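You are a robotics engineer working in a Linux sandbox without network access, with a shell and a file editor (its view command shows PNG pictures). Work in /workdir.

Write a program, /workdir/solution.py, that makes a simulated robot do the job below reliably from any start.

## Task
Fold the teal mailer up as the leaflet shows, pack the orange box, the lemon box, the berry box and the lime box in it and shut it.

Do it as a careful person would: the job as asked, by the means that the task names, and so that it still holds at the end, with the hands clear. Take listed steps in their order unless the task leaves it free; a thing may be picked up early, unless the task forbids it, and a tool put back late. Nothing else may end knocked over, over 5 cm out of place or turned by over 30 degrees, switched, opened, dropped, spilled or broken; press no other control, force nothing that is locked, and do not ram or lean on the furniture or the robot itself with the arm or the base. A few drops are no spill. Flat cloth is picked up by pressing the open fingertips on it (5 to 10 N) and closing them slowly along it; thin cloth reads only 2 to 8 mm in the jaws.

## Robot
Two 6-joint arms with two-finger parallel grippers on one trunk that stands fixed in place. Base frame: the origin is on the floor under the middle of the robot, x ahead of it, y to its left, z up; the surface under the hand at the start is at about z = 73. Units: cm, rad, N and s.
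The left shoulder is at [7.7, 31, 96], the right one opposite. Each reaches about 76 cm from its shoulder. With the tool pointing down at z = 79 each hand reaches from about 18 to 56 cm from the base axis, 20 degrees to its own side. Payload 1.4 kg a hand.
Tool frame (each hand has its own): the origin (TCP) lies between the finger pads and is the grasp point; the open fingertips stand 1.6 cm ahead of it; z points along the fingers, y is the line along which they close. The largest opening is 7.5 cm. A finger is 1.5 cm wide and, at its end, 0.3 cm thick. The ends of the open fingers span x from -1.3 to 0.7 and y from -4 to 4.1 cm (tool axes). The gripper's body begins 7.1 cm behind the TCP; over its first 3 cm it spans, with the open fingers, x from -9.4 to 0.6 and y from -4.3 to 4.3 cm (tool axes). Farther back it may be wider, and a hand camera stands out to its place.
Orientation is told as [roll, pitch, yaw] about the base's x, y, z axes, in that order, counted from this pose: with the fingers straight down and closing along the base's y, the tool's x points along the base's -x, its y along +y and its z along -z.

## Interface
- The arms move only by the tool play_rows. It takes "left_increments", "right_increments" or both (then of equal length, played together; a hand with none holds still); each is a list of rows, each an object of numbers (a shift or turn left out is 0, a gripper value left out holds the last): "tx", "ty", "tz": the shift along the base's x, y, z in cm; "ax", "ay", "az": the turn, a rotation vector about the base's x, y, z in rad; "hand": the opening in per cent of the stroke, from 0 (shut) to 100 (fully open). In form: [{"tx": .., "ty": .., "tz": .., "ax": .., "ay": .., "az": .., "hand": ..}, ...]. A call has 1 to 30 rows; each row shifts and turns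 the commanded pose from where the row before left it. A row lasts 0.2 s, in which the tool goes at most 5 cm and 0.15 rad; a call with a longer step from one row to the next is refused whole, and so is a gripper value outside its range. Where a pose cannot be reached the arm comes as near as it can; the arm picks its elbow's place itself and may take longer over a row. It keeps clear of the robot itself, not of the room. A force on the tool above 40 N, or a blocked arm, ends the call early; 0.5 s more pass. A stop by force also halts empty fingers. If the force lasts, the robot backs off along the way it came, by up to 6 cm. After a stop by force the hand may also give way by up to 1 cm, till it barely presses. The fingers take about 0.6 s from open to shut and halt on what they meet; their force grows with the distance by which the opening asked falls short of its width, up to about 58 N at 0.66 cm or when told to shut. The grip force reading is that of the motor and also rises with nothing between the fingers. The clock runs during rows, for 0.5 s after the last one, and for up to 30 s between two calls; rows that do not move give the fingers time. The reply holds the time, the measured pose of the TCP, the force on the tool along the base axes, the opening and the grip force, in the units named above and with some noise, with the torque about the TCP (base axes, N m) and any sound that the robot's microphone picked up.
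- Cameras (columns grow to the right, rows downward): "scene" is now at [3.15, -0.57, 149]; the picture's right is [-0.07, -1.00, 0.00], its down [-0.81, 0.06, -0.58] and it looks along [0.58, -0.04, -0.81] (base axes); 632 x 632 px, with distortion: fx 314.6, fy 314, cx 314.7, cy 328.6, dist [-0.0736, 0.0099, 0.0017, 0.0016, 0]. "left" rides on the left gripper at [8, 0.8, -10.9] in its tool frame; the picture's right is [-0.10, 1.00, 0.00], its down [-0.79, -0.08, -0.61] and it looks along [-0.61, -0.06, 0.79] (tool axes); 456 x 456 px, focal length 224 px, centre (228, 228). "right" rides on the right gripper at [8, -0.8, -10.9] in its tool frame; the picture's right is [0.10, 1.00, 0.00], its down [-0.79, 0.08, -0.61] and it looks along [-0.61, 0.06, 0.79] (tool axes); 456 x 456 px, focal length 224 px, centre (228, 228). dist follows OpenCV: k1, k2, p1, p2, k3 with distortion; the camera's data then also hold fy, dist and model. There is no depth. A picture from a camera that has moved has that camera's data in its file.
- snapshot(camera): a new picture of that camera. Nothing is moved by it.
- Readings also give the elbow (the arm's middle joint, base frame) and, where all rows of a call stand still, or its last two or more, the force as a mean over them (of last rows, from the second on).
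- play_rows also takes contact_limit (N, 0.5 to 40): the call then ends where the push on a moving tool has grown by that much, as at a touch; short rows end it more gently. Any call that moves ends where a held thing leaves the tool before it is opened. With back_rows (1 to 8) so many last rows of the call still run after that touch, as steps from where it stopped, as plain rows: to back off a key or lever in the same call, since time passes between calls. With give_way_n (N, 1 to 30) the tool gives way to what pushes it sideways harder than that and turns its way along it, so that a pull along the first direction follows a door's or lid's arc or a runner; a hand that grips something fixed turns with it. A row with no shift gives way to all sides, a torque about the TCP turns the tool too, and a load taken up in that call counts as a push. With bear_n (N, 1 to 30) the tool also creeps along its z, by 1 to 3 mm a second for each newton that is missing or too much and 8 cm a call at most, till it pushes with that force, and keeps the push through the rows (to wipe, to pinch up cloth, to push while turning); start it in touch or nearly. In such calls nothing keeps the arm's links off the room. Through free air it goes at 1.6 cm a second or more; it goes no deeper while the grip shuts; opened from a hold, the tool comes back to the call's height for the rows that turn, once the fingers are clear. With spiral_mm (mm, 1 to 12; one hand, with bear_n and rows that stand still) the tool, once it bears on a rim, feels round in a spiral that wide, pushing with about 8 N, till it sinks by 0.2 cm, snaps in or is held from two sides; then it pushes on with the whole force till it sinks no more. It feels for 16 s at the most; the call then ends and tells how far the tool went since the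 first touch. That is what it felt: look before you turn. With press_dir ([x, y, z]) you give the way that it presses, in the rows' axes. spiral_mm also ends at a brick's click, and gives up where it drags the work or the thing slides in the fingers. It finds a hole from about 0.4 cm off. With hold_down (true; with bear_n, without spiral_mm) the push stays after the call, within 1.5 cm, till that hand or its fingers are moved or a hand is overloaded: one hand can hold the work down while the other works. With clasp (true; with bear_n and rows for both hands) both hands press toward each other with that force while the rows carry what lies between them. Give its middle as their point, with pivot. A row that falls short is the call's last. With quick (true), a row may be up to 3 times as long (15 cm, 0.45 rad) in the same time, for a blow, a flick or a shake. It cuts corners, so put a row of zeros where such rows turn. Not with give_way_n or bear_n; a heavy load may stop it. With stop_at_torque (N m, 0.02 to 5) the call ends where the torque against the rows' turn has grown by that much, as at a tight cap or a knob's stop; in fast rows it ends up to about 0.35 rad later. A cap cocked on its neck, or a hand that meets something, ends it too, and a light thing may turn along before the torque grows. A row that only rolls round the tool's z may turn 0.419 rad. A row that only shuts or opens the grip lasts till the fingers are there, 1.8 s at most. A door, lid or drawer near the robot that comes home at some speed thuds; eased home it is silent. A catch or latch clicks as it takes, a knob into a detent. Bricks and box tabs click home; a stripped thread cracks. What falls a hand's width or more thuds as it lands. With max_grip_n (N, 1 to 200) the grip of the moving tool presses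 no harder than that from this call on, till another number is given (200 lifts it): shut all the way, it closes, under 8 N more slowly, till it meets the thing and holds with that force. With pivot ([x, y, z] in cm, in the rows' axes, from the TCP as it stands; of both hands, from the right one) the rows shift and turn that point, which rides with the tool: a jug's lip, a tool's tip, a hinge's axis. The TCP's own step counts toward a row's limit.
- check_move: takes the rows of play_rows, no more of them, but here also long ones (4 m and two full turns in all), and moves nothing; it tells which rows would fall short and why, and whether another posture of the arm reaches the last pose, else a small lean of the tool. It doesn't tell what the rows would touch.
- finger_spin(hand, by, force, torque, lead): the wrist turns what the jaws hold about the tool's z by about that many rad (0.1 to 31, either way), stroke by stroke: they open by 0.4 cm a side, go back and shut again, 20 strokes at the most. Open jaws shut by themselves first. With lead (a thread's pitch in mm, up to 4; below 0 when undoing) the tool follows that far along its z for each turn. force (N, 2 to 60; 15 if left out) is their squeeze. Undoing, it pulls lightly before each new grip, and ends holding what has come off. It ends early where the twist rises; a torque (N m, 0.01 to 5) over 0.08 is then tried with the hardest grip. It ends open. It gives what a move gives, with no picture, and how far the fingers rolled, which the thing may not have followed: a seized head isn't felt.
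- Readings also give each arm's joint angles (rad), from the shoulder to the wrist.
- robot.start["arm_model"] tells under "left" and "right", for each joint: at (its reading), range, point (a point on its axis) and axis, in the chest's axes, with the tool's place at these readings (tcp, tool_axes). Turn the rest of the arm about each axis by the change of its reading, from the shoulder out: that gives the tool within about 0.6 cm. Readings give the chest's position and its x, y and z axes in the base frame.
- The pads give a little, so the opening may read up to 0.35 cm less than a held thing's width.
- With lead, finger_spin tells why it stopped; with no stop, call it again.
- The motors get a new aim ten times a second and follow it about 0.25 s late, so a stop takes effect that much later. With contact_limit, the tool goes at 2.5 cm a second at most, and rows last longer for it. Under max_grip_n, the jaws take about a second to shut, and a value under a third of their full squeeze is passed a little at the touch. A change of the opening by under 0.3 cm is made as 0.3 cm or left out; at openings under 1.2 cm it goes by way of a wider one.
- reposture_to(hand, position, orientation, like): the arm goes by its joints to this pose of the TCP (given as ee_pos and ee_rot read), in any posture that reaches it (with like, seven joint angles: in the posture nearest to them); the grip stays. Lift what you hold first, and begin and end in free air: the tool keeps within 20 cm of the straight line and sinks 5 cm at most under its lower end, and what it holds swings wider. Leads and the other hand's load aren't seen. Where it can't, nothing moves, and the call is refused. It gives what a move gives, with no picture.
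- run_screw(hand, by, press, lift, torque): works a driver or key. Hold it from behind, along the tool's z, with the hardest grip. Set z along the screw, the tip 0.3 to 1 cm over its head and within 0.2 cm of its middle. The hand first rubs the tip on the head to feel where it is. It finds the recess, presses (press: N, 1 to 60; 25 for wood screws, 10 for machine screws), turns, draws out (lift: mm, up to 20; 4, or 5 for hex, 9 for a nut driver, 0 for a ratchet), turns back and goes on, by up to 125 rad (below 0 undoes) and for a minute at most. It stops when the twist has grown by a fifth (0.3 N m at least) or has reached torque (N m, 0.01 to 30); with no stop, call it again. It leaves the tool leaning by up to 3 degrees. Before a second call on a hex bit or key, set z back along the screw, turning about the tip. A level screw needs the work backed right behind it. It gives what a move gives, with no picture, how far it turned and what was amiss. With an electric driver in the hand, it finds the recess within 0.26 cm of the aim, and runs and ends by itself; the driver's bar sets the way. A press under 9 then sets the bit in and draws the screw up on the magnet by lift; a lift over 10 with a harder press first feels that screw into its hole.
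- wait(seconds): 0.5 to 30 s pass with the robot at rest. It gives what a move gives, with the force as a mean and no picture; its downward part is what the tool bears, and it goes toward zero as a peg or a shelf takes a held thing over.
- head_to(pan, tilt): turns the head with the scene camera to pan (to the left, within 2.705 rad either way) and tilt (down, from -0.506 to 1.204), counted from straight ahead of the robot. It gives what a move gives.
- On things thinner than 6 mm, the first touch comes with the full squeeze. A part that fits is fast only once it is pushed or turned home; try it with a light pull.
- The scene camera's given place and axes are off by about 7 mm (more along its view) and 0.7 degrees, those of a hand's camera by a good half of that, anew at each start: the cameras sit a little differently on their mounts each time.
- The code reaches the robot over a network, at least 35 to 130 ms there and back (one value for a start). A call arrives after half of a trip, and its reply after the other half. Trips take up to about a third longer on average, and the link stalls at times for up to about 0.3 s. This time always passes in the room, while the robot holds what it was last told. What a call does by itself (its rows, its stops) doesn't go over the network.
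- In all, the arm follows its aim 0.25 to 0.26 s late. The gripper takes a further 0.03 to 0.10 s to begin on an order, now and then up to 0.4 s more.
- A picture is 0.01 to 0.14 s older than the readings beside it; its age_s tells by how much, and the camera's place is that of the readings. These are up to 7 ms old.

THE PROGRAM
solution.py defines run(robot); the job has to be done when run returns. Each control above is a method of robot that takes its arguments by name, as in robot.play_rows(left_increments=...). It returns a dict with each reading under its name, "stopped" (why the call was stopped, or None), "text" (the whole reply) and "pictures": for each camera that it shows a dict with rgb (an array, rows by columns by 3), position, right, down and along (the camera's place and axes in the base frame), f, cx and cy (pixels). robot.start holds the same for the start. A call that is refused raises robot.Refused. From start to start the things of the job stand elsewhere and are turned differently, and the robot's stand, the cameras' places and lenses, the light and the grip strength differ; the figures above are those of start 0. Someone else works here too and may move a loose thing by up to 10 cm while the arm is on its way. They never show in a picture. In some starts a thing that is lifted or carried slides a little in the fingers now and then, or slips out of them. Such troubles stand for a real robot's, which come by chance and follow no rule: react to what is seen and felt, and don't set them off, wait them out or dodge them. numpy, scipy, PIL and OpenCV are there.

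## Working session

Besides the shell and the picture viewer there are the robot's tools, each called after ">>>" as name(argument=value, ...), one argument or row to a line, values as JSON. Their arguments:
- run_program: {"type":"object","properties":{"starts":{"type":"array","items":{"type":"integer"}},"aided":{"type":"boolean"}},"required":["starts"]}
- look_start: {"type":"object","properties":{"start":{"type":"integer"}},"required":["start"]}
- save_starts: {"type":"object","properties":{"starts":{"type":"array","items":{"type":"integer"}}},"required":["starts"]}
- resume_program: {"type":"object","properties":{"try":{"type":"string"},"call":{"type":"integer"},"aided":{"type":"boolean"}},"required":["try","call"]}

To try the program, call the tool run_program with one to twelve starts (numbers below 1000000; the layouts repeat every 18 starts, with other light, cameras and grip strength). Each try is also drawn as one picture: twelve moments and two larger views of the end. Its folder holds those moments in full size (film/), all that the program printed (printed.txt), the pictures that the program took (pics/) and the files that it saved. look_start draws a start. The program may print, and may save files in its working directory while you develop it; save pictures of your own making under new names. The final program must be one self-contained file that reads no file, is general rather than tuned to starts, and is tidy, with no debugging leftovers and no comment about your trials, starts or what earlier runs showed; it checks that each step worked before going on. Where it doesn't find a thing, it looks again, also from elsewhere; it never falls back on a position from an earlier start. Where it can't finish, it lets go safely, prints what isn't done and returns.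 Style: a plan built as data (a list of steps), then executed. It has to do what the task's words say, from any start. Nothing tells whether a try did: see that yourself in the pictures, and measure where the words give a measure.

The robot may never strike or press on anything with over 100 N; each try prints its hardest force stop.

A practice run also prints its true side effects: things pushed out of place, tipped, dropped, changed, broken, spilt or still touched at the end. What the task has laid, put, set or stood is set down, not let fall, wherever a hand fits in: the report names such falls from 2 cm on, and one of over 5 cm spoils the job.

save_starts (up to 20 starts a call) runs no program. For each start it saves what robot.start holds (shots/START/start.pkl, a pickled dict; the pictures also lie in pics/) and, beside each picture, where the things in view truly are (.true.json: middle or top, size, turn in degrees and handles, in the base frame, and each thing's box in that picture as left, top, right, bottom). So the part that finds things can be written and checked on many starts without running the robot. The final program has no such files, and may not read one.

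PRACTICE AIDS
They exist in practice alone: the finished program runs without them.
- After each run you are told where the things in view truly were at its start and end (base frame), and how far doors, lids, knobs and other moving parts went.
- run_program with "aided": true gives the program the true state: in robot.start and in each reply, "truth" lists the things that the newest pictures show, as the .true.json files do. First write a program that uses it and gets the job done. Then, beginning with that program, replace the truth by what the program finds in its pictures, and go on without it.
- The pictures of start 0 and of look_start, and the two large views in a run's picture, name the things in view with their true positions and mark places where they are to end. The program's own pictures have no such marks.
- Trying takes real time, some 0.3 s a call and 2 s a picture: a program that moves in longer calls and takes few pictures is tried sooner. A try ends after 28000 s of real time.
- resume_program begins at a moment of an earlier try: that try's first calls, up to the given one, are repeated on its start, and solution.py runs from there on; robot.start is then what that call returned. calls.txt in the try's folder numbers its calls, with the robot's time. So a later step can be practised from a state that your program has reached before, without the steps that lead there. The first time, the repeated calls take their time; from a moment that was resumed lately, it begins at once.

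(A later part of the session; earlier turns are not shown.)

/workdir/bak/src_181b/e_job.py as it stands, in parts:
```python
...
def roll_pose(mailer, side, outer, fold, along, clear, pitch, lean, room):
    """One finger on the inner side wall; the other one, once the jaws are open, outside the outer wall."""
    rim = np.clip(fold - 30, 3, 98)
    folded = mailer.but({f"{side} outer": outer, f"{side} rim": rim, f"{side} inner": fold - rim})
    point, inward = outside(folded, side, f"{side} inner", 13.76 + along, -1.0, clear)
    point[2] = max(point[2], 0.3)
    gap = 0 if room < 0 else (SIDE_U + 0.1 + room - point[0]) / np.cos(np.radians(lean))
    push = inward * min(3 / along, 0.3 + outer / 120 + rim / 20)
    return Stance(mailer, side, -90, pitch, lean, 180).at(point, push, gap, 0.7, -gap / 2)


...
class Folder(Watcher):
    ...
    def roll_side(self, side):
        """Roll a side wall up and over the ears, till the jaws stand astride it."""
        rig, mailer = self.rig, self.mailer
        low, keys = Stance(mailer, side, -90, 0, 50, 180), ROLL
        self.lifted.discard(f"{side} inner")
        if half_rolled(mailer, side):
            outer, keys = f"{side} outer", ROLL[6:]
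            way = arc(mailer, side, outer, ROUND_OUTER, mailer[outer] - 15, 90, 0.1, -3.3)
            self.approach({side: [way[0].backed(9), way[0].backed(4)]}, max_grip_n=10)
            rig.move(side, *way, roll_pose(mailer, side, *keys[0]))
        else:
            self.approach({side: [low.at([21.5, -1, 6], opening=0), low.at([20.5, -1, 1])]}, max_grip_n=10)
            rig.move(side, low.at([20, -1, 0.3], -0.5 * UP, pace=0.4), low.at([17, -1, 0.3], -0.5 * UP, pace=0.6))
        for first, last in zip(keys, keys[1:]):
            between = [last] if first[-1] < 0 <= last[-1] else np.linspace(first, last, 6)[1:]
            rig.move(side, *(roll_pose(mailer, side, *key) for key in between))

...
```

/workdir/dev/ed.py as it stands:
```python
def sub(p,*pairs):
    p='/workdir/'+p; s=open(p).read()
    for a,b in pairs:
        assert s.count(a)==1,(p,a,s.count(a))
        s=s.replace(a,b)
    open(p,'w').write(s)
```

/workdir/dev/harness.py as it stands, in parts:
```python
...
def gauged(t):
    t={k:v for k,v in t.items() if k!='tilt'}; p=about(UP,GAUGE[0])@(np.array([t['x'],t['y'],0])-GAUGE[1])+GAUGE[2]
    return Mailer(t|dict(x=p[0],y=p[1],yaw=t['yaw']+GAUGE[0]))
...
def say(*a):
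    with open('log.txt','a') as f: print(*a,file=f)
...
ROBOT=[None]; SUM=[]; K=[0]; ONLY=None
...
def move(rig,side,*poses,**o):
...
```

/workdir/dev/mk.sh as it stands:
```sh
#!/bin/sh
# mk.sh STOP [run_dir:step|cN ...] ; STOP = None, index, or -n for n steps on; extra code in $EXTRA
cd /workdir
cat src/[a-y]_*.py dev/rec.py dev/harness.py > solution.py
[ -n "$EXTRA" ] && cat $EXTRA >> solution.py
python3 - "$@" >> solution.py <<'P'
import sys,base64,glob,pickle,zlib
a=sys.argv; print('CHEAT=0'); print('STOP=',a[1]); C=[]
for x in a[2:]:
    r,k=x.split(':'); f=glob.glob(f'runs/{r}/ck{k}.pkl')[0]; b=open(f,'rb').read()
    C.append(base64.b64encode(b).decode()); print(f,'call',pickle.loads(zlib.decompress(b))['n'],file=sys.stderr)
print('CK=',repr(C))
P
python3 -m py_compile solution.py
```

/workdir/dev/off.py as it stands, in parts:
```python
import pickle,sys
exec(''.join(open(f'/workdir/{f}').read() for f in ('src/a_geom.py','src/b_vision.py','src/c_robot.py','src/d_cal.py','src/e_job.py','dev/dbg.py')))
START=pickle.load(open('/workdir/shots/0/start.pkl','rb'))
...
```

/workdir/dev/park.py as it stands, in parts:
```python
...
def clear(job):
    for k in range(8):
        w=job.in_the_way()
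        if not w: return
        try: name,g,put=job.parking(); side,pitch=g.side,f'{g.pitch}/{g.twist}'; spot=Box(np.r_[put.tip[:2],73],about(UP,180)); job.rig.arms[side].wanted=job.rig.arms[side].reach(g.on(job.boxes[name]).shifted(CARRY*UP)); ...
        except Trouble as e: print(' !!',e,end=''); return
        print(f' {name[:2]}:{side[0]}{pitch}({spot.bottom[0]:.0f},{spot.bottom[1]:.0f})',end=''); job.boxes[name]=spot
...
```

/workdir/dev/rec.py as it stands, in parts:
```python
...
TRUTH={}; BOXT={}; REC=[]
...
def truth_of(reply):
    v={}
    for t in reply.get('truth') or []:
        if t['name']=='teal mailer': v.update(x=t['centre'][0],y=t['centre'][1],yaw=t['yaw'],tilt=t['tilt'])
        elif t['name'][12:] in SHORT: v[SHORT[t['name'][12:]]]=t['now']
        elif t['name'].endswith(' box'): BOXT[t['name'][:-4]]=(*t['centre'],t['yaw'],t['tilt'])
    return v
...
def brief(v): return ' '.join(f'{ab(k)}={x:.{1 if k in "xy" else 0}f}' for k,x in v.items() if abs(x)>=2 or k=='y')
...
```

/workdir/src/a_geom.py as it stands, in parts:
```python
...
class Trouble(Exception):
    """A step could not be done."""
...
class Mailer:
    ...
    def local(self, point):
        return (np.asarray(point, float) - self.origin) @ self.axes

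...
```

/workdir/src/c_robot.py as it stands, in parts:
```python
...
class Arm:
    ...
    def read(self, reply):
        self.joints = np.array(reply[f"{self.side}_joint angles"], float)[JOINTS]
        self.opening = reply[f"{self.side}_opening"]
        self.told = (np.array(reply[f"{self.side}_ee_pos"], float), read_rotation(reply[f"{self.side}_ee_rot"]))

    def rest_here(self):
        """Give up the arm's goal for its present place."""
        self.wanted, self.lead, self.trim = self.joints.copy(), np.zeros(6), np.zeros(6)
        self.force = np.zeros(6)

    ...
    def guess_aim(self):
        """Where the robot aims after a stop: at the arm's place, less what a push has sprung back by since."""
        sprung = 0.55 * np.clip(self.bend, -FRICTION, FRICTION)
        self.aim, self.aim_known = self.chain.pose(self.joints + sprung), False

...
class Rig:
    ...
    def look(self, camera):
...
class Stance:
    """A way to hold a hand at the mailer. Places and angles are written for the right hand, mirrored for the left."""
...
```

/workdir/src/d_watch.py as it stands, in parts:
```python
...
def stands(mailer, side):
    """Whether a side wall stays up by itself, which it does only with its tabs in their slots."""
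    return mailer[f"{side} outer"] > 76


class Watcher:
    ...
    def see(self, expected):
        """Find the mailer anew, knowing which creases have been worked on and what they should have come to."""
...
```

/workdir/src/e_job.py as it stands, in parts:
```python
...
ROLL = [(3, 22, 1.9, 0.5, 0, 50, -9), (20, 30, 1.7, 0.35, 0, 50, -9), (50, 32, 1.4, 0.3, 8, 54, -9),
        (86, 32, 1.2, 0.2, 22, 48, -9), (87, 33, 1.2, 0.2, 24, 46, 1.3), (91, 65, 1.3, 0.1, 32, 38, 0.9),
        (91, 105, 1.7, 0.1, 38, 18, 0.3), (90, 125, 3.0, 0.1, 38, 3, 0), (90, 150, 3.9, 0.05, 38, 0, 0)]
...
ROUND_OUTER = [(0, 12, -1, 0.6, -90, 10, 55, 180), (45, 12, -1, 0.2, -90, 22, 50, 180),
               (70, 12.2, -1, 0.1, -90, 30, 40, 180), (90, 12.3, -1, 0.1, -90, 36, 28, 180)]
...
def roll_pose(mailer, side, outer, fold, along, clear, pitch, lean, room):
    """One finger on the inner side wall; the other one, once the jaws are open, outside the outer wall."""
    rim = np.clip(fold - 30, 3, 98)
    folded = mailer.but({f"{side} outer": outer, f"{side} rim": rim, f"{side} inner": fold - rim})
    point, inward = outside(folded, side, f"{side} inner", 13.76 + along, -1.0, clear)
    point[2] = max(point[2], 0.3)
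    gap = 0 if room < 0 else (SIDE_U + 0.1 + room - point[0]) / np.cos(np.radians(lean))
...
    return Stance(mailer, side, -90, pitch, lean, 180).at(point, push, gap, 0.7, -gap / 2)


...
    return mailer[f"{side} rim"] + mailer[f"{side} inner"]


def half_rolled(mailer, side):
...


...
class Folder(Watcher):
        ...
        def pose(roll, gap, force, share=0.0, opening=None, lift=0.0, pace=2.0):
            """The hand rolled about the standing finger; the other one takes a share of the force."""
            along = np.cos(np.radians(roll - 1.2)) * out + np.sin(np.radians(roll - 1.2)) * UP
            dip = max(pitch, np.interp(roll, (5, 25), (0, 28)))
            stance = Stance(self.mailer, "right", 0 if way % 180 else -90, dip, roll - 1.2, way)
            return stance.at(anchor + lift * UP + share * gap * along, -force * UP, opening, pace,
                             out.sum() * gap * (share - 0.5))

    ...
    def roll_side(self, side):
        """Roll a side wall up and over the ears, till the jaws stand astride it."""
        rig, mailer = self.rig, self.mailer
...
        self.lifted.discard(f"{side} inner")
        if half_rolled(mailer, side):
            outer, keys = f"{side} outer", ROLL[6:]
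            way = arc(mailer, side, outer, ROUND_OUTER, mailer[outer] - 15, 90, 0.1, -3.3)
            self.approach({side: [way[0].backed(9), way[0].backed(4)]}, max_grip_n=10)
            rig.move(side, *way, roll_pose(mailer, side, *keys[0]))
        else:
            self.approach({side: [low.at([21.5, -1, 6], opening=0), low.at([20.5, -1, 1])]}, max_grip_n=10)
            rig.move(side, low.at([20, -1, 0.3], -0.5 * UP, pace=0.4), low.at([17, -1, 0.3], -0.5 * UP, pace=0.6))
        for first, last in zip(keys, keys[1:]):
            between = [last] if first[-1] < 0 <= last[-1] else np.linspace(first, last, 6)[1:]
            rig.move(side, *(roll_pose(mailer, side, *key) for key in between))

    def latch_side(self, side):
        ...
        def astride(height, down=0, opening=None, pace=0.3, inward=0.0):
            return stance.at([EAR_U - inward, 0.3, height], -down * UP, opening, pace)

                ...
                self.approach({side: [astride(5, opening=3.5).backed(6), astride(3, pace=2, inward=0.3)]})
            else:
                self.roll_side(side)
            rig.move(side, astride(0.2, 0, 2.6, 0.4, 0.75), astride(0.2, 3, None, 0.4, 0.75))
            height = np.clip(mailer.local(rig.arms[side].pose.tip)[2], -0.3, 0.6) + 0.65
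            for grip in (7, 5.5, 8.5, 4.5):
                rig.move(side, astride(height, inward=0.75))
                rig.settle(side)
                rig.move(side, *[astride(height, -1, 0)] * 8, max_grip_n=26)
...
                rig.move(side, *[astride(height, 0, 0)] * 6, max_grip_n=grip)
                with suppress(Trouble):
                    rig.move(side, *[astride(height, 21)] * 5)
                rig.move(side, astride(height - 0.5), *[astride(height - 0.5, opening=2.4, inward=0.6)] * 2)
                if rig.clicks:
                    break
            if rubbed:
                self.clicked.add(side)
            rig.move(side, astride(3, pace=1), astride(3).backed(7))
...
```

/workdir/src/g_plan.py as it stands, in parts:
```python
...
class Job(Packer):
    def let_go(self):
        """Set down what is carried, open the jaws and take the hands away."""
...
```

```bash
cd /workdir; python3 - <<'E'
exec(open('/workdir/dev/ed.py').read())
sub('src/e_job.py',
('''ROUND_OUTER = [''','''# The same where the inner wall's crease has given already: the finger stays right at the rim till that has bent.
REROLL = [(3, 40, 1.1, 0.4, 0, 50, -9), (20, 42, 0.6, 0.25, 0, 50, -9), (50, 44, 0.5, 0.2, 8, 54, -9),
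          (86, 44, 0.5, 0.15, 22, 48, -9), (87, 45, 0.5, 0.15, 24, 46, 1.3), (91, 85, 0.6, 0.1, 32, 38, 0.9),
          (91, 125, 0.9, 0.1, 38, 18, 0.3), (90, 140, 2.2, 0.1, 38, 3, 0), (90, 152, 3.9, 0.05, 38, 0, 0)]
ROUND_OUTER = ['''),
('''        low, keys = Stance(mailer, side, -90, 0, 50, 180), ROLL
''','''        low, keys = Stance(mailer, side, -90, 0, 50, 180), REROLL if side_fold(mailer, side) > 24 else ROLL
'''),
('''def half_rolled(mailer, side):
    return mailer[f"{side} rim"] + mailer[f"{side} inner"] > 65 and not stands(mailer, side)
''','''def side_fold(mailer, side):
    """The angle between a side's inner and outer wall."""
    return mailer[f"{side} rim"] + mailer[f"{side} inner"]


def half_rolled(mailer, side):
    return side_fold(mailer, side) > 65 and not stands(mailer, side)
'''),
('''                rig.move(side, *[astride(height, -1, 0)] * 8, max_grip_n=26)
''','''                rig.move(side, *[astride(height, -1, 0)] * 8, max_grip_n=26)
                if rig.arms[side].opening < 0.3:
                    raise Trouble("the side wall is not between the jaws")
'''),
('''    push = inward * min(3 / along, 0.3 + outer / 120 + rim / 20)''','''    push = inward * min(3 / along, 3.5, 0.3 + outer / 120 + rim / 20)'''))
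E
cat > /tmp/x.py <<'E'
_unflat_run=run
_co=carry_out; FIRST=[1]
def carry_out(job,step):
    if FIRST:
        FIRST.clear(); r=job.rig; TRUTH.update(truth_of(ROBOT[0].start))
        for a in r.arms.values(): a.read(ROBOT[0].start); a.rest_here(); a.guess_aim()
        for c in('scene','left','right'): r.look(c)
        m=gauged(TRUTH); say('STATE',brief(m.values),*[(h,m.local(a.pose.tip).round(1),ROBOT[0].start[h+'_contact_force']) for h,a in r.arms.items()])
        job.touching={'left','right'}; job.holder='right'; job.let_go(); job.lifted.clear(); job.see({'left outer':0,'left rim':15,'left inner':15})
        step=step._replace(tries=2)
    _co(job,step)
E
EXTRA=/tmp/x.py sh dev/mk.sh -1 182_start101:c459
```

```text
runs/182_start101/ckc459.pkl call 459
```

>>> resume_program(
  try="181_start101",
  call=488,
  aided=true,
)

```text
start 101: the program ran to its end; ended at 1176 s after 136 calls; force stops 0; side effects: none; picture: runs/183_start101/film.png
truly, at the start (base frame, cm): teal mailer middle [28.3, -8.4, 73.1], turned -90.0 degrees; orange box middle [26.4, 13.1, 73.9], turned -13.0 degrees; teal mailer inside top [28.7, -8.3, 73.2], turned -90.0 degrees; lemon box middle [42.1, -37.9, 73.9], turned -35.0 degrees; berry box middle [43.9, 6.7, 74.0], turned 130.0 degrees; lime box middle [25.2, -37.6, 73.9], turned 4.0 degrees; teal mailer left outer wall middle [28.3, 2.4, 73.1], turned to 0.0 degrees (shut 90.0, open 0.0); teal mailer left wall top middle [28.2, 5.2, 73.1], turned to 0.0 degrees (shut 90.0, open 0.0); teal mailer left front ear middle [21.0, 1.8, 73.1], turned to -0.0 degrees (shut 90.0, open 0.0); teal mailer left inner wall middle [28.2, 7.8, 73.1], turned to 0.0 degrees (shut 90.0, open 0.0); teal mailer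 left back ear middle [35.5, 1.8, 73.1], turned to 0.0 degrees (shut 90.0, open 0.0); teal mailer front wall middle [20.9, -8.4, 73.1], turned to -0.0 degrees (shut 90.0, open 0.0); teal mailer back wall middle [35.7, -8.3, 73.1], turned to -0.0 degrees (shut 90.0, open 0.0); teal mailer left lid wing middle [43.1, 1.0, 73.1], turned to -0.0 degrees (shut 90.0, open 0.0); teal mailer lid middle [43.0, -8.3, 73.1], turned to -0.0 degrees (shut 90.0, open 0.0); teal mailer right inner wall middle [28.3, -24.5, 73.1], turned to -0.0 degrees (shut 90.0, open 0.0)
truly, at the end (base frame, cm): teal mailer middle [43.0, -4.6, 73.1], turned -89.0 degrees; orange box middle [37.5, -46.5, 73.9], turned -180.0 degrees; teal mailer inside top [43.4, -4.6, 73.2], turned -89.0 degrees; lemon box middle [42.1, -37.9, 73.9], turned -35.0 degrees; berry box middle [53.6, 18.9, 73.9], turned 179.0 degrees; lime box middle [25.2, -37.6, 73.9], turned 4.0 degrees; mill crank middle [39.0, 40.3, 76.1], turned -90.0 degrees; ring burr middle [33.5, 48.5, 74.3], turned -120.0 degrees; cracked liner middle [39.5, -59.0, 81.7], turned 90.0 degrees; domed thumb nut middle [45.0, 37.0, 75.0], turned 90.0 degrees; mill spindle middle [51.0, 43.5, 80.0], turned 90.0 degrees; setting wheel middle [45.0, 43.3, 74.4], turned 90.0 degrees; parts board middle [45.0, 40.0, 74.1], turned -90.0 degrees; cone burr middle [51.0, 37.0, 75.1], turned 90.0 degrees; mill body middle [47.0, 60.0, 76.5], turned -90.0 degrees; flask cup middle [37.5, -75.0, 89.6], turned -90.0 degrees
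truly, parts that move: teal mailer left outer wall turns from 90 (shut) to 0 (open) degrees: 0 at the start, -2.6 to 90.5 on the way, 52 at the end; teal mailer left wall top turns from 90 (shut) to 0 (open) degrees: 0 at the start, -5.1 to 58 on the way, 31.7 at the end; teal mailer left front ear turns from 90 (shut) to 0 (open) degrees: -0 at the start, -27.7 to 152.9 on the way, 89.3 at the end; teal mailer left inner wall turns from 90 (shut) to 0 (open) degrees: 0 at the start, 0 to 143.3 on the way, 83.7 at the end; teal mailer left back ear turns from 90 (shut) to 0 (open) degrees: 0 at the start, -8.7 to 150.1 on the way, 88.7 at the end; teal mailer front wall turns from 90 (shut) to 0 (open) degrees: -0 at the start, -0 to 149.8 on the way, 90.9 at the end; teal mailer back wall turns from 90 (shut) to 0 (open) degrees: -0 at the start, -0.2 to 144.8 on the way, 89.6 at the end; teal mailer left lid wing turns from 90 (shut) to 0 (open) degrees: -0 at the start, -0 to 0.5 on the way, 0.3 at the end
FAILED 14 could not roll the left side over and latch it
c 595 cpu 15 {'latch_side left': 2}
```

```bash
cd /workdir; cut -c1-260 $(ls -d runs/18[3-9]_start101 | tail -1)/log.txt
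```

```text
== 14 c460
STATE front=91 back=88 lfe=90 lbe=88 li=12 rfe=89 rbe=89 ro=89 rr=91 ri=88 x=42.3 y=-5.3 yaw=-91 ('left', array([-8.4, -0.8,  7.3]), [1.1, -0.6, -1.4]) ('right', array([ 3.9, -0.2, -0.1]), [-2.0, -1.9, 19.1])
     -> front=93 back=89 tuck=4 lfe=86 lbe=92 lo=0 lr=16 li=16 lw=2 rfe=90 rbe=90 ro=90 rr=90 ri=90 rw=2 x=35.0 y=-12.8 yaw=-84 ERR li-16
[c471 t974] slide upright
     -> lid=2 tuck=0 lfe=84 lbe=84 lw=-0 rw=3 x=42.0 y=-5.0 yaw=-90 ERR lfe-6 lbe-4 lr+18 li-15
[c485 t994] latch_side left
   . 498 l 17.3,-1.3,-0.0 e0.2,-0.2,-0.3 o0.0 F0,2,-0 0/-0/32/90/88
   . 499 l 14.2,-1.3,2.3 e0.2,-0.2,-0.1 o0.0 F2,2,-2 18/5/44/90/88
   . 500 l 12.0,-0.8,4.8 e0.0,-0.2,-0.0 o0.0 F2,3,-2 50/5/44/90/88
   . 501 l 8.5,-0.8,6.1 e-0.1,-0.2,-0.1 o0.0 F1,1,-0 87/4/40/90/89
   . 502 l 8.9,-0.7,5.6 e-0.3,-0.2,0.2 o2.1 F0,1,1 84/6/50/90/89
   . 503 l 8.6,-0.7,4.6 e0.2,-0.2,-0.3 o2.7 F-0,2,1 86/13/96/90/89
   . 504 l 8.3,-0.6,4.5 e0.4,-0.0,-0.1 o1.8 F1,-2,5 83/9/116/89/89
   . 505 l 7.6,-0.5,3.6 e0.2,0.1,-0.1 o2.1 F2,-2,1 88/9/131/89/89
   . 506 l 7.4,-0.6,1.9 e0.2,0.1,-0.0 o2.4 F1,-1,1 90/9/143/90/90
   . 507 l 7.5,0.2,0.3 e0.1,-0.4,-0.3 o2.5 F1,-3,6 90/13/142/90/90
   . 508 l 7.5,0.3,0.6 e0.2,-0.2,-0.7 o2.4 F-1,1,-3 90/13/142/90/90
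   . 512 l 8.3,0.5,1.5 e0.3,-0.0,0.2 o0.6 F-2,-0,-3 90/52/128/90/90
   . 513 l 8.3,0.6,1.4 e0.3,-0.0,0.2 o0.6 F-3,0,-2 90/54/126/90/90
   . 514 l 8.4,-0.4,-0.1 e0.3,-1.0,-1.4 o0.6 F-1,1,13 90/56/124/90/90
   . 515 l 7.3,1.1,1.3 e-0.1,0.5,0.6 o2.4 F2,-3,1 89/39/118/89/89
   . 516 l 7.3,1.1,1.7 e-0.0,0.5,0.4 o2.4 F-0,0,-2 89/38/118/89/89
   . 520 l 8.3,0.7,1.4 e0.3,0.1,0.1 o0.6 F-2,3,-2 90/53/126/90/90
   . 521 l 8.3,0.6,1.4 e0.2,0.0,0.1 o0.6 F-2,2,-3 90/54/125/90/90
   . 522 l 8.4,-0.7,-0.2 e0.3,-1.3,-1.5 o0.6 F-3,2,12 90/55/124/90/90
   . 523 l 7.4,0.3,0.8 e-0.1,-0.3,0.0 o2.4 F0,0,-0 89/40/118/89/89
   . 524 l 7.2,0.3,1.0 e0.0,-0.3,-0.3 o2.4 F0,0,-2 89/39/118/89/89
   . 527 l 8.2,0.7,1.3 e0.3,0.1,0.1 o0.6 F-1,2,-0 90/53/127/90/90
   . 528 l 8.3,0.7,1.3 e0.3,0.2,0.1 o0.6 F-1,1,0 90/54/126/90/90
   . 529 l 8.2,-0.3,-0.1 e0.3,-0.9,-1.4 o0.6 F-1,4,13 90/56/124/90/90
   . 530 l 7.3,0.6,0.9 e-0.1,0.0,0.2 o2.4 F2,-2,0 89/40/118/89/89
   . 531 l 7.3,0.6,1.1 e0.1,0.1,-0.2 o2.4 F1,0,-0 89/39/118/89/89
   . 535 l 8.2,0.7,1.3 e0.2,0.1,0.1 o0.6 F-0,2,-3 90/53/126/90/90
   . 536 l 8.2,0.7,1.3 e0.2,0.1,0.1 o0.6 F-1,1,-0 90/54/125/90/90
   . 537 l 8.4,-0.4,-0.2 e0.5,-1.1,-1.5 o0.6 F-1,2,15 90/56/124/90/90
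   . 538 l 7.3,0.6,0.7 e-0.1,-0.1,-0.1 o2.4 F3,-2,1 89/41/117/89/89
   . 539 l 7.6,-3.5,9.0 e-0.4,0.0,0.1 o2.4 F-1,2,-1 52/31/84/89/89
     -> tuck=2 lo=52 lr=58 li=57 lw=4 ERR lfe-6 lr+27 li-27
[c545 t1089] latch_side left
   . 555 l 8.1,-0.8,4.6 e0.6,-0.2,-0.2 o2.8 F2,-1,-0 77/31/89/90/89
   . 556 l 7.3,-0.6,3.6 e0.4,-0.0,-0.1 o3.1 F3,-1,2 85/32/101/89/89
   . 557 l 7.4,-0.6,2.0 e0.3,-0.1,-0.0 o2.5 F2,-2,2 89/39/116/89/89
   . 558 l 7.6,0.4,0.3 e0.3,-0.3,-0.2 o2.5 F1,-2,4 89/39/119/89/89
   . 559 l 7.5,0.6,0.9 e0.3,-0.1,-0.4 o2.5 F-1,0,-2 89/38/119/89/89
   . 563 l 8.3,0.7,1.4 e0.3,0.1,0.1 o0.6 F-1,3,0 90/53/127/90/90
   . 564 l 8.3,0.7,1.4 e0.3,0.1,0.1 o0.6 F-1,2,-0 90/54/125/90/90
   . 565 l 8.3,-0.4,-0.1 e0.3,-1.0,-1.5 o0.6 F-2,3,13 90/56/124/90/90
   . 566 l 7.3,0.6,1.0 e-0.1,-0.1,0.1 o2.4 F2,-1,0 89/40/118/89/89
   . 567 l 7.3,0.7,1.3 e0.1,0.0,-0.0 o2.4 F-0,1,-3 90/39/118/89/89
   . 568 l 8.3,0.9,1.5 e0.4,0.2,0.2 o0.6 F-2,1,-2 90/53/126/90/90
   . 569 l 8.2,0.8,1.5 e0.3,0.1,0.2 o0.6 F-1,0,-2 90/54/125/90/90
   . 570 l 8.3,-0.4,-0.1 e0.4,-1.0,-1.4 o0.6 F-3,3,11 90/58/122/90/90
   . 571 l 7.3,0.7,1.0 e-0.0,0.0,0.2 o2.4 F3,-2,0 89/40/117/89/89
   . 572 l 7.3,0.8,1.5 e0.1,0.1,0.1 o2.4 F-0,2,-2 90/39/117/89/89
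   . 576 l 8.2,0.8,1.5 e0.3,0.2,0.2 o0.6 F-2,3,-4 90/52/127/90/90
   . 577 l 8.3,0.7,1.4 e0.3,0.1,0.0 o0.6 F-2,1,-1 90/54/126/90/90
   . 578 l 8.3,-0.2,-0.1 e0.4,-0.9,-1.5 o0.6 F-2,4,11 90/57/123/90/90
   . 579 l 7.3,0.5,0.8 e-0.0,-0.1,-0.1 o2.4 F3,-3,1 89/41/116/89/89
   . 580 l 7.3,0.6,1.1 e0.1,-0.1,-0.2 o2.4 F-0,1,-3 89/40/117/89/89
   . 584 l 8.2,0.7,1.5 e0.2,0.1,0.1 o0.6 F-1,2,-4 90/53/126/90/90
   . 585 l 8.1,0.7,1.5 e0.2,0.1,0.1 o0.6 F-1,1,-2 90/54/125/90/90
   . 586 l 8.3,-0.5,-0.2 e0.4,-1.1,-1.5 o0.6 F-2,3,13 90/56/124/90/90
   . 587 l 7.2,0.4,0.8 e-0.0,-0.2,-0.0 o2.4 F4,-1,0 89/42/116/89/89
   . 588 l 7.3,-3.6,9.2 e-0.6,0.1,0.3 o2.4 F-3,2,-1 52/32/84/89/89
     -> tuck=4 lfe=87 lo=52 lr=57 li=57 lw=2 x=42.6 ERR lr+25 li-27
FAILED 14 could not roll the left side over and latch it
```

```bash
cd /workdir && ls src && wc -l src/*.py && grep -n "REROLL\|side_fold" -r src
```

```text
a_geom.py
b_vision.py
b_wstate.py
b_xboxes.py
c_robot.py
d_cal.py
d_watch.py
e_job.py
f_pack.py
g_plan.py
   200 src/a_geom.py
   163 src/b_vision.py
   157 src/b_wstate.py
   146 src/b_xboxes.py
   357 src/c_robot.py
    53 src/d_cal.py
    93 src/d_watch.py
   567 src/e_job.py
   242 src/f_pack.py
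   143 src/g_plan.py
  2121 total
src/e_job.py:44:REROLL = [(3, 40, 1.1, 0.4, 0, 50, -9), (20, 42, 0.6, 0.25, 0, 50, -9), (50, 44, 0.5, 0.2, 8, 54, -9),
src/e_job.py:96:def side_fold(mailer, side):
src/e_job.py:102:    return side_fold(mailer, side) > 65 and not stands(mailer, side)
src/e_job.py:412:        low, keys = Stance(mailer, side, -90, 0, 50, 180), REROLL if side_fold(mailer, side) > 24 else ROLL
```

```bash
cd /workdir && diff -r bak/src_181b src
```

```text
diff -r bak/src_181b/e_job.py src/e_job.py
42a43,46
> # The same where the inner wall's crease has given already: the finger stays right at the rim till that has bent.
> REROLL = [(3, 40, 1.1, 0.4, 0, 50, -9), (20, 42, 0.6, 0.25, 0, 50, -9), (50, 44, 0.5, 0.2, 8, 54, -9),
>           (86, 44, 0.5, 0.15, 22, 48, -9), (87, 45, 0.5, 0.15, 24, 46, 1.3), (91, 85, 0.6, 0.1, 32, 38, 0.9),
>           (91, 125, 0.9, 0.1, 38, 18, 0.3), (90, 140, 2.2, 0.1, 38, 3, 0), (90, 152, 3.9, 0.05, 38, 0, 0)]
88c92
<     push = inward * min(3 / along, 0.3 + outer / 120 + rim / 20)
---
>     push = inward * min(3 / along, 3.5, 0.3 + outer / 120 + rim / 20)
91a96,100
> def side_fold(mailer, side):
>     """The angle between a side's inner and outer wall."""
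>     return mailer[f"{side} rim"] + mailer[f"{side} inner"]
> 
> 
93c102
<     return mailer[f"{side} rim"] + mailer[f"{side} inner"] > 65 and not stands(mailer, side)
---
>     return side_fold(mailer, side) > 65 and not stands(mailer, side)
240c249,250
<             spots = {side: np.array([16.8 * sign, 0, 0.15]) for side, sign in SIDES.items()}
---
>             v = np.clip(30 - mailer["x"], 0, 3.4)
>             spots = {side: np.array([16.8 * sign, v, 0.15]) for side, sign in SIDES.items()}
252,253c262,263
<             axes = self.rig.arms[side].easy_axes(way) if mailer["back"] < 10 else Stance(mailer, side, 0, 38).axes
<             ways[side] = way, axes
---
>             leaning = Stance(mailer, side, 0, 38, np.clip(4 * (28 - way[0][0]), 0, 28), -90)
>             ways[side] = way, self.rig.arms[side].easy_axes(way) if mailer["back"] < 10 else leaning.axes
402c412
<         low, keys = Stance(mailer, side, -90, 0, 50, 180), ROLL
---
>         low, keys = Stance(mailer, side, -90, 0, 50, 180), REROLL if side_fold(mailer, side) > 24 else ROLL
435a446,447
>                 if rig.arms[side].opening < 0.3:
>                     raise Trouble("the side wall is not between the jaws")
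```

```bash
cd /workdir && sed -n 1,135p src/e_job.py
```

```text
# ---------------------------------------------------------------- poses at the mailer

OTHER = {"left": "right", "right": "left"}
EAR_STANDS = 74                         # least angle of an ear that a side can be rolled over
FOLLOW = 0.8                            # share of the fingers' way that a blank dragged by them goes
GAP = 7.8                               # between the open fingertips

# Where a hand holds the card down: spot (u, v), stance, opening, force.
ON_FLOOR_FRONT = ((6, -2), (0, 38, 5, 90), 0, 15)
ON_FLOOR_BACK = ((6, 1.5), (0, 35, 12, 90), 0, 15)
ON_FLOOR_MIDDLE = ((1, 0), (0, 38, 12, 90), 0, 15)
ON_FLOOR_INSIDE = ((3.3, 0), (-90, 34, 16, 180), 0, 14)
ON_SIDE_FLAP = ((17.3, 0), (0, 38, 0, 90), STROKE, 22)

# Ways of a fingertip along a panel's outer face: crease angle, u, v, clearance, stance.
UNDER_LID = [(0, 8.6, 14.5, 0, -90, 0, 55, 180), (8, 7.8, 14.5, 0.3, -90, 0, 57, 180),
             (20, 6.5, 14.5, 0.9, -90, 0, 60, 180), (50, 5.5, 14, 1.0, -90, -5, 60, 180),
             (78, 5.3, 13.5, 0.4, -90, -8, 57, 180), (95, 5.3, 13, 0.3, -90, -5, 53, 180)]
BEHIND_BACK = [(62, 5, 11, 1.2, -90, -14, 60, 180), (90, 5, 11, 0.4, -90, -5, 55, 180),
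               (105, 5, 11, 0.3, -90, -3, 51, 180), (125, 5, 11, 0.2, -90, 0, 45, 180),
               (151, 5, 11, 0.1, -90, 10, 35, 180)]
BEHIND_FRONT = [(15, 5, -8.8, 1.05, 0, 40, 31, 90), (35, 5, -8.9, 0.65, 0, 40, 35, 90),
                (55, 5, -8.9, 0.15, 0, 38, 36, 90), (95, 5, -8.9, 0.1, 0, 35, 25, 90),
                (130, 5, -8.6, 0.1, 0, 35, 18, 90), (159, 5, -8.6, 0.1, 0, 35, 15, 90)]
BEHIND_EAR = {
    "back": [(-22, 11.6, 5.8, 0.5, 187, -31, 8, -90), (0, 11.6, 5.8, 0.4, 187, -31, 8, -90),
             (25, 11.6, 6.15, 0.4, 187, -31, -8, -90), (60, 11.4, 6.4, 0.3, 187, -29, -27, -90),
             (90, 11.3, 6.35, 0.3, 187, -27, -31, -90), (138, 11.3, 6.3, 0.4, 187, -24, -31, -90)],
    "front": [(-22, 11.6, -5.8, 0.5, 187, -24, 22, 90), (0, 11.6, -5.8, 0.4, 187, -24, 22, 90),
              (25, 11.5, -6.15, 0.4, 187, -24, 18, 90), (60, 11.2, -6.3, 0.3, 187, -24, 10, 90),
              (90, 10.9, -6.1, 0.3, 187, -24, 5, 90), (143, 10.9, -6.0, 0.4, 187, -24, 0, 90)]}
BEHIND_WALL = {"front": [(angle, 6, -8.6, 0.3, 0, 35, 25, 90) for angle in (40, 94)],
               "back": [(angle, 5.5, 8.9, 0.3, -90, -5, 55, 180) for angle in (55, 94)]}

# Rolling a side over: outer wall's angle, inner wall's angle to it, way along the inner wall, clearance,
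# pitch, lean, and room between the second finger and the outer wall (jaws shut where it is below 0).
# The finger bears close to the rim at first; farther out, only the inner wall's crease would give.
ROLL = [(3, 22, 1.9, 0.5, 0, 50, -9), (20, 30, 1.7, 0.35, 0, 50, -9), (50, 32, 1.4, 0.3, 8, 54, -9),
        (86, 32, 1.2, 0.2, 22, 48, -9), (87, 33, 1.2, 0.2, 24, 46, 1.3), (91, 65, 1.3, 0.1, 32, 38, 0.9),
        (91, 105, 1.7, 0.1, 38, 18, 0.3), (90, 125, 3.0, 0.1, 38, 3, 0), (90, 150, 3.9, 0.05, 38, 0, 0)]
# The same where the inner wall's crease has given already: the finger stays right at the rim till that has bent.
REROLL = [(3, 40, 1.1, 0.4, 0, 50, -9), (20, 42, 0.6, 0.25, 0, 50, -9), (50, 44, 0.5, 0.2, 8, 54, -9),
          (86, 44, 0.5, 0.15, 22, 48, -9), (87, 45, 0.5, 0.15, 24, 46, 1.3), (91, 85, 0.6, 0.1, 32, 38, 0.9),
          (91, 125, 0.9, 0.1, 38, 18, 0.3), (90, 140, 2.2, 0.1, 38, 3, 0), (90, 152, 3.9, 0.05, 38, 0, 0)]
ROUND_OUTER = [(0, 12, -1, 0.6, -90, 10, 55, 180), (45, 12, -1, 0.2, -90, 22, 50, 180),
               (70, 12.2, -1, 0.1, -90, 30, 40, 180), (90, 12.3, -1, 0.1, -90, 36, 28, 180)]

# Leading the tuck flap in: lid's angle, flap's angle, way along the flap, lean, force.
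TUCK_IN = [(53, 72, 3, 5, 0.8), (53, 83, 3, 10, 1.3), (53, 95, 3.1, 17, 1.6), (53, 110, 3.2, 25, 1.7),
           (53, 126, 3.3, 32, 1.7), (58, 126, 3.3, 32, 1.7), (63, 124, 3.2, 32, 1.6), (68, 120, 2.9, 32, 1.5),
           (73, 114, 2.5, 32, 1.3)]


def stays(angle):
    """The angle that a crease springs back to from this one."""
    return 0.6 * (angle - 15)


def outside(mailer, side, panel, u, v, clear):
    """A point off a panel's outer face and the direction into that face, as the hand on that side sees them."""
    rot, shift = mailer.frames()[panel]
    mirror = np.array([SIDES[side], 1, 1])
    point = mailer.local(rot @ (np.array([u, v, -clear]) * mirror) + shift)
    return point * mirror, rot[:, 2] @ mailer.axes * mirror


def arc(mailer, side, panel, keys, first, last, stiffness=0.0, gap=0):
    """Poses of a fingertip that follows a panel from one crease angle to another.

    It leans on the panel as hard as a crease of that stiffness (N cm per degree) pushes back.
    """
    keys, poses, (_, crease, axis, _) = np.array(keys, float), [], PANELS[panel]
    for angle in np.linspace(first, last, 2 + int(abs(last - first) / 5)):
        u, v, clear, *stance = (np.interp(angle, keys[:, 0], column) for column in keys.T[1:])
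        point, inward = outside(mailer.but({panel: angle}), side, panel, u, v, clear)
        point[2] = max(point[2], 0.3)
        lever = np.linalg.norm(np.cross([SIDES[side] * u, v, 0] - crease, axis))
        push = stiffness * max(angle - max(mailer[panel], stays(angle)), 0) / lever
        poses.append(Stance(mailer, side, *stance).at(point, push * inward, abs(gap), 0.8, -gap / 2))
    return poses


def roll_pose(mailer, side, outer, fold, along, clear, pitch, lean, room):
    """One finger on the inner side wall; the other one, once the jaws are open, outside the outer wall."""
    rim = np.clip(fold - 30, 3, 98)
    folded = mailer.but({f"{side} outer": outer, f"{side} rim": rim, f"{side} inner": fold - rim})
    point, inward = outside(folded, side, f"{side} inner", 13.76 + along, -1.0, clear)
    point[2] = max(point[2], 0.3)
    gap = 0 if room < 0 else (SIDE_U + 0.1 + room - point[0]) / np.cos(np.radians(lean))
    push = inward * min(3 / along, 3.5, 0.3 + outer / 120 + rim / 20)
    return Stance(mailer, side, -90, pitch, lean, 180).at(point, push, gap, 0.7, -gap / 2)


def side_fold(mailer, side):
    """The angle between a side's inner and outer wall."""
    return mailer[f"{side} rim"] + mailer[f"{side} inner"]


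def half_rolled(mailer, side):
    return side_fold(mailer, side) > 65 and not stands(mailer, side)


def carried(pose, panel, first, last):
    """A pose that goes along with a panel from one shape of the mailer to another."""
    (rot0, shift0), (rot, shift) = first.frames()[panel], last.frames()[panel]
    swing = rot @ rot0.T
    return Pose(swing @ (pose.tip - shift0) + shift, swing @ pose.axes, opening=pose.opening, pace=pose.pace)


def flap_grip(mailer, side, panel, opening=0, pitch=45):
    """The jaws on both faces of a wing, or of the tuck flap."""
    upright = mailer.but({"back": 90, "lid": 0, panel: 0})
    u, height, pitch = (4.8, 16.66, 41) if panel == "tuck" else (LID_U + 2.1, 10.6, pitch)
    return carried(Stance(upright, side, 0, pitch).at([u, HALF_V, height], opening=opening), panel, upright, mailer)


def ear_grip(mailer, front, ear, spot=(2.2, -8.2, 0), opening=None):
    """The pads on both faces of the right front ear; spot: the way from its crease, v, the way off its plane."""
    panel, (along, v, off) = "right front ear", spot
    upright, folded = mailer.but({"front": 0, panel: 90}), mailer.but({"front": front, panel: ear})
    axes = Stance(upright, "right", -90, min(8 + 0.75 * front, 57)).axes
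    pose = Pose(upright.place([EAR_U - off, v, along + CARD / 2]) + axes @ [0.3, 0, 1], axes, opening=opening, pace=0.6)
    return carried(pose, panel, upright, folded)


def straddle(mailer, side, panel, spot, stance, clear=0.1, least=0.0, force=0.0):
    """One finger at a spot on the outer face of a wing or the tuck flap, the other one on the lid."""
    stance = Stance(mailer, side, *stance)
    if panel != "tuck":
        stance.corner = -stance.corner
    point, inward = outside(mailer, side, panel, *spot, clear)
    rot, shift = mailer.frames()["lid"]
    gap = ((shift - stance.origin - stance.frame @ point) @ rot[:, 2] - 0.1) / (stance.across @ rot[:, 2])
```

```bash
cd /workdir && sed -n 335,475p src/e_job.py
```

```text
        self.rig.move(side, *way, *(way[-1].shifted(frame @ offset) for offset in entry[::-1]))

    def raise_front(self):
        """Scoop the raised ear into the jaws and bring the front wall up by it; bend the ear back on the way."""
        rig, mailer, ear = self.rig, self.mailer, max(self.mailer["right front ear"], 40)
        self.lifted.discard("right front ear")
        edge = max(4.45 * np.sin(np.radians(mailer["right front ear"] - ear)), -1.1)
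        scoop = [ear_grip(mailer, 0, ear, spot, 3.2) for spot in (
            (6.8, -7.4, edge), (4.7, -7.4, edge), (3.6, -7.8, max(edge, -0.2)), (2.2, -8.2, 1.2))]
        with self.holding("left", *ON_FLOOR_MIDDLE):
            self.approach({"right": [scoop[0].backed(5), scoop[0]]})
            rig.move("right", *scoop[1:])
            rig.move("right", *[ear_grip(mailer, 0, ear, opening=0)] * 6, max_grip_n=12)
            rig.move("right", *(ear_grip(mailer, angle, np.interp(angle, (55, 100), (ear, -8)))
                                for angle in np.linspace(0, 100, 14)[1:]))
            rig.wait(6)
            rig.move("right", *(ear_grip(mailer, *angles) for angles in ((88, -6), (78, 4))))
            self.withdraw("right", opening=3.4)

    def raise_back(self):
        """Slip a finger in under the raised wing and bring up the back wall by the lid."""
        rig, mailer, stance = self.rig, self.mailer, Stance(self.mailer, "right", -90, 0, 55, 180)
        with self.holding("left", *ON_FLOOR_FRONT):
            self.approach({"right": [stance.at([14.5, 14.5, 6], opening=0), stance.at([13.5, 14.5, 1])]})
            rig.move("right", stance.at([13.5, 14.5, 0.25], -UP, pace=0.4), stance.at([11, 14.5, 0.25], -UP, pace=0.6),
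                     *arc(mailer, "right", "back", UNDER_LID, 0, 95, 0.15))
            rig.wait(2)
            rig.move("right", *arc(mailer, "right", "back", UNDER_LID, 95, 40))
        with self.holding("left", *ON_SIDE_FLAP):
            rig.move("right", *arc(mailer, "right", "back", UNDER_LID[:-1] + BEHIND_BACK[2:], 40, 151, 0.15))
            rig.wait(10)
            way = arc(mailer, "right", "back", BEHIND_BACK, 151, 73)
            rig.move("right", *way, way[-1].shifted(mailer.axes @ [9, 0, 2]))
            self.look_out("right")

    def crease_back(self):
        with self.holding("left", *ON_SIDE_FLAP):
            self.sweep("right", "back", BEHIND_BACK, 0.15, 10, [(8.8, -0.3, 0.3), (4, 0.2, 0.2)])
            self.look_out("right")

    def crease_front(self):
        with self.holding("left", *ON_FLOOR_BACK):
            self.sweep("right", "front", BEHIND_FRONT, 0.15, 10, [(0, -1.4, 6), (0, -1.7, 0.1)], gap=4)
            self.look_out("right")

    def crease_ears(self, side):
        with self.holding(OTHER[side], *ON_FLOOR_INSIDE):
            for wall, out in (("back", 0.6), ("front", -1.0)):
                ear, entry = f"{side} {wall} ear", [(5.5, out, 6.5), (2.5, out, 1.5), (0, 0.7 * out, 0.2)]
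                if self.mailer[ear] < EAR_STANDS:
                    self.sweep(side, ear, BEHIND_EAR[wall], 0.045, 7, entry, self.mailer.but({wall: 84}))
            self.look_out(side)

    def right_walls(self):
        """Push the front and back wall upright again where they lean outward."""
        with self.holding("left", *ON_SIDE_FLAP):
            for wall, entry in (("back", [(9.5, 0, 3), (4, 0, 1)]), ("front", [(2, -3, 6), (0, -1.5, 0.5)])):
                self.sweep("right", wall, BEHIND_WALL[wall], 0.15, 3, entry)
                self.look_out("right")

    def take_flap(self, side, panel, **options):
        self.pinch(side, flap_grip(self.mailer, side, panel, 4, **options), 8)

    def flatten_wing(self):
        """Bend the raised wing back level with the lid, out of the side wall's way."""
        grips = [flap_grip(self.mailer.but({"right wing": angle, "back": back}), "right", "right wing", pitch=40)
                 for angle, back in ((0, 85), (-20, 88), (0, 86))]
        with self.holding("left", *ON_SIDE_FLAP):
            self.take_flap("right", "right wing", pitch=40)
            self.rig.move("right", *grips[:2])
            self.rig.wait(4)
            self.rig.move("right", grips[2])
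            self.withdraw("right", opening=3)

    def roll_side(self, side):
        """Roll a side wall up and over the ears, till the jaws stand astride it."""
        rig, mailer = self.rig, self.mailer
        low, keys = Stance(mailer, side, -90, 0, 50, 180), REROLL if side_fold(mailer, side) > 24 else ROLL
        self.lifted.discard(f"{side} inner")
        if half_rolled(mailer, side):
            outer, keys = f"{side} outer", ROLL[6:]
            way = arc(mailer, side, outer, ROUND_OUTER, mailer[outer] - 15, 90, 0.1, -3.3)
            self.approach({side: [way[0].backed(9), way[0].backed(4)]}, max_grip_n=10)
            rig.move(side, *way, roll_pose(mailer, side, *keys[0]))
        else:
            self.approach({side: [low.at([21.5, -1, 6], opening=0), low.at([20.5, -1, 1])]}, max_grip_n=10)
            rig.move(side, low.at([20, -1, 0.3], -0.5 * UP, pace=0.4), low.at([17, -1, 0.3], -0.5 * UP, pace=0.6))
        for first, last in zip(keys, keys[1:]):
            between = [last] if first[-1] < 0 <= last[-1] else np.linspace(first, last, 6)[1:]
            rig.move(side, *(roll_pose(mailer, side, *key) for key in between))

    def latch_side(self, side):
        """Roll a side over, squeeze it flat at its foot and rub it down till its tabs click into the floor."""
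        rig, mailer, self.latching = self.rig, self.mailer, side
        stance, rubbed = Stance(mailer, side, -90, 38), side in self.rubbed

        def astride(height, down=0, opening=None, pace=0.3, inward=0.0):
            return stance.at([EAR_U - inward, 0.3, height], -down * UP, opening, pace)

        with self.holding(OTHER[side], *ON_FLOOR_INSIDE):
            if stands(mailer, side):
                self.rubbed.add(side)
                self.approach({side: [astride(5, opening=3.5).backed(6), astride(3, pace=2, inward=0.3)]})
            else:
                self.roll_side(side)
            rig.move(side, astride(0.2, 0, 2.6, 0.4, 0.75), astride(0.2, 3, None, 0.4, 0.75))
            height = np.clip(mailer.local(rig.arms[side].pose.tip)[2], -0.3, 0.6) + 0.65
            for grip in (7, 5.5, 8.5, 4.5):
                rig.move(side, astride(height, inward=0.75))
                rig.settle(side)
                rig.move(side, *[astride(height, -1, 0)] * 8, max_grip_n=26)
                if rig.arms[side].opening < 0.3:
                    raise Trouble("the side wall is not between the jaws")
                rig.move(side, *[astride(height, 0, 0)] * 6, max_grip_n=grip)
                with suppress(Trouble):
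                    rig.move(side, *[astride(height, 21)] * 5)
                rig.move(side, astride(height - 0.5), *[astride(height - 0.5, opening=2.4, inward=0.6)] * 2)
                if rig.clicks:
                    break
            if rubbed:
                self.clicked.add(side)
            rig.move(side, astride(3, pace=1), astride(3).backed(7))
        self.touching.clear()

    def crease_wing(self, side):
        """Fold a wing in, first by its faces, then squeezed toward the lid."""
        rig, mailer, wing = self.rig, self.mailer, f"{side} wing"
        angle, lid, aside = mailer[wing], mailer["lid"], mailer.axes[:, 0] * 5 * SIDES[side] + UP
        with self.gripping(OTHER[side]):
            if angle < 45:
                self.take_flap(side, wing)
                rig.move(side, *(flap_grip(mailer.but({wing: angle}), side, wing)
                                 for angle in np.linspace(angle, 100, 8)[1:]))
                rig.wait(3)
                rig.move(side, *(flap_grip(mailer.but({wing: angle}), side, wing) for angle in (80, 60)))
                self.withdraw(side, opening=3)
                angle = 55
            first, last = (over_wing(mailer, side, angle, lid, 0.9, 4.6) for angle in (angle - 5, 80))
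            self.approach({side: [first.shifted(aside, opening=first.opening), first]}, max_grip_n=6)
            rig.move(side, *(over_wing(mailer, side, angle, lid, 0.1, 4.6 * (angle < 108), 1.6)
                             for angle in np.linspace(angle, 150, 14)))
```

```bash
cd /workdir && ls runs | tail -15; ls runs/181_start100; head -5 runs/181_start100/calls.txt; grep -n "max_grip_n.*26\|grip_n=26" runs/182_start103/log.txt | head; grep -n -i "squeez" runs/18[23]*/log.txt | head
```

```text
179_start83
180_start83
181_start100
181_start101
181_start102
181_start103
181_start104
181_start105
181_start106
181_start107
181_start108
181_start109
182_start101
182_start103
183_start101
calls.txt
film
film.png
pics
printed.txt
solution.py
1 2.1 s play_rows
2 3.3 s head_to
3 3.3 s snapshot
4 7.0 s play_rows
5 7.0 s snapshot
```

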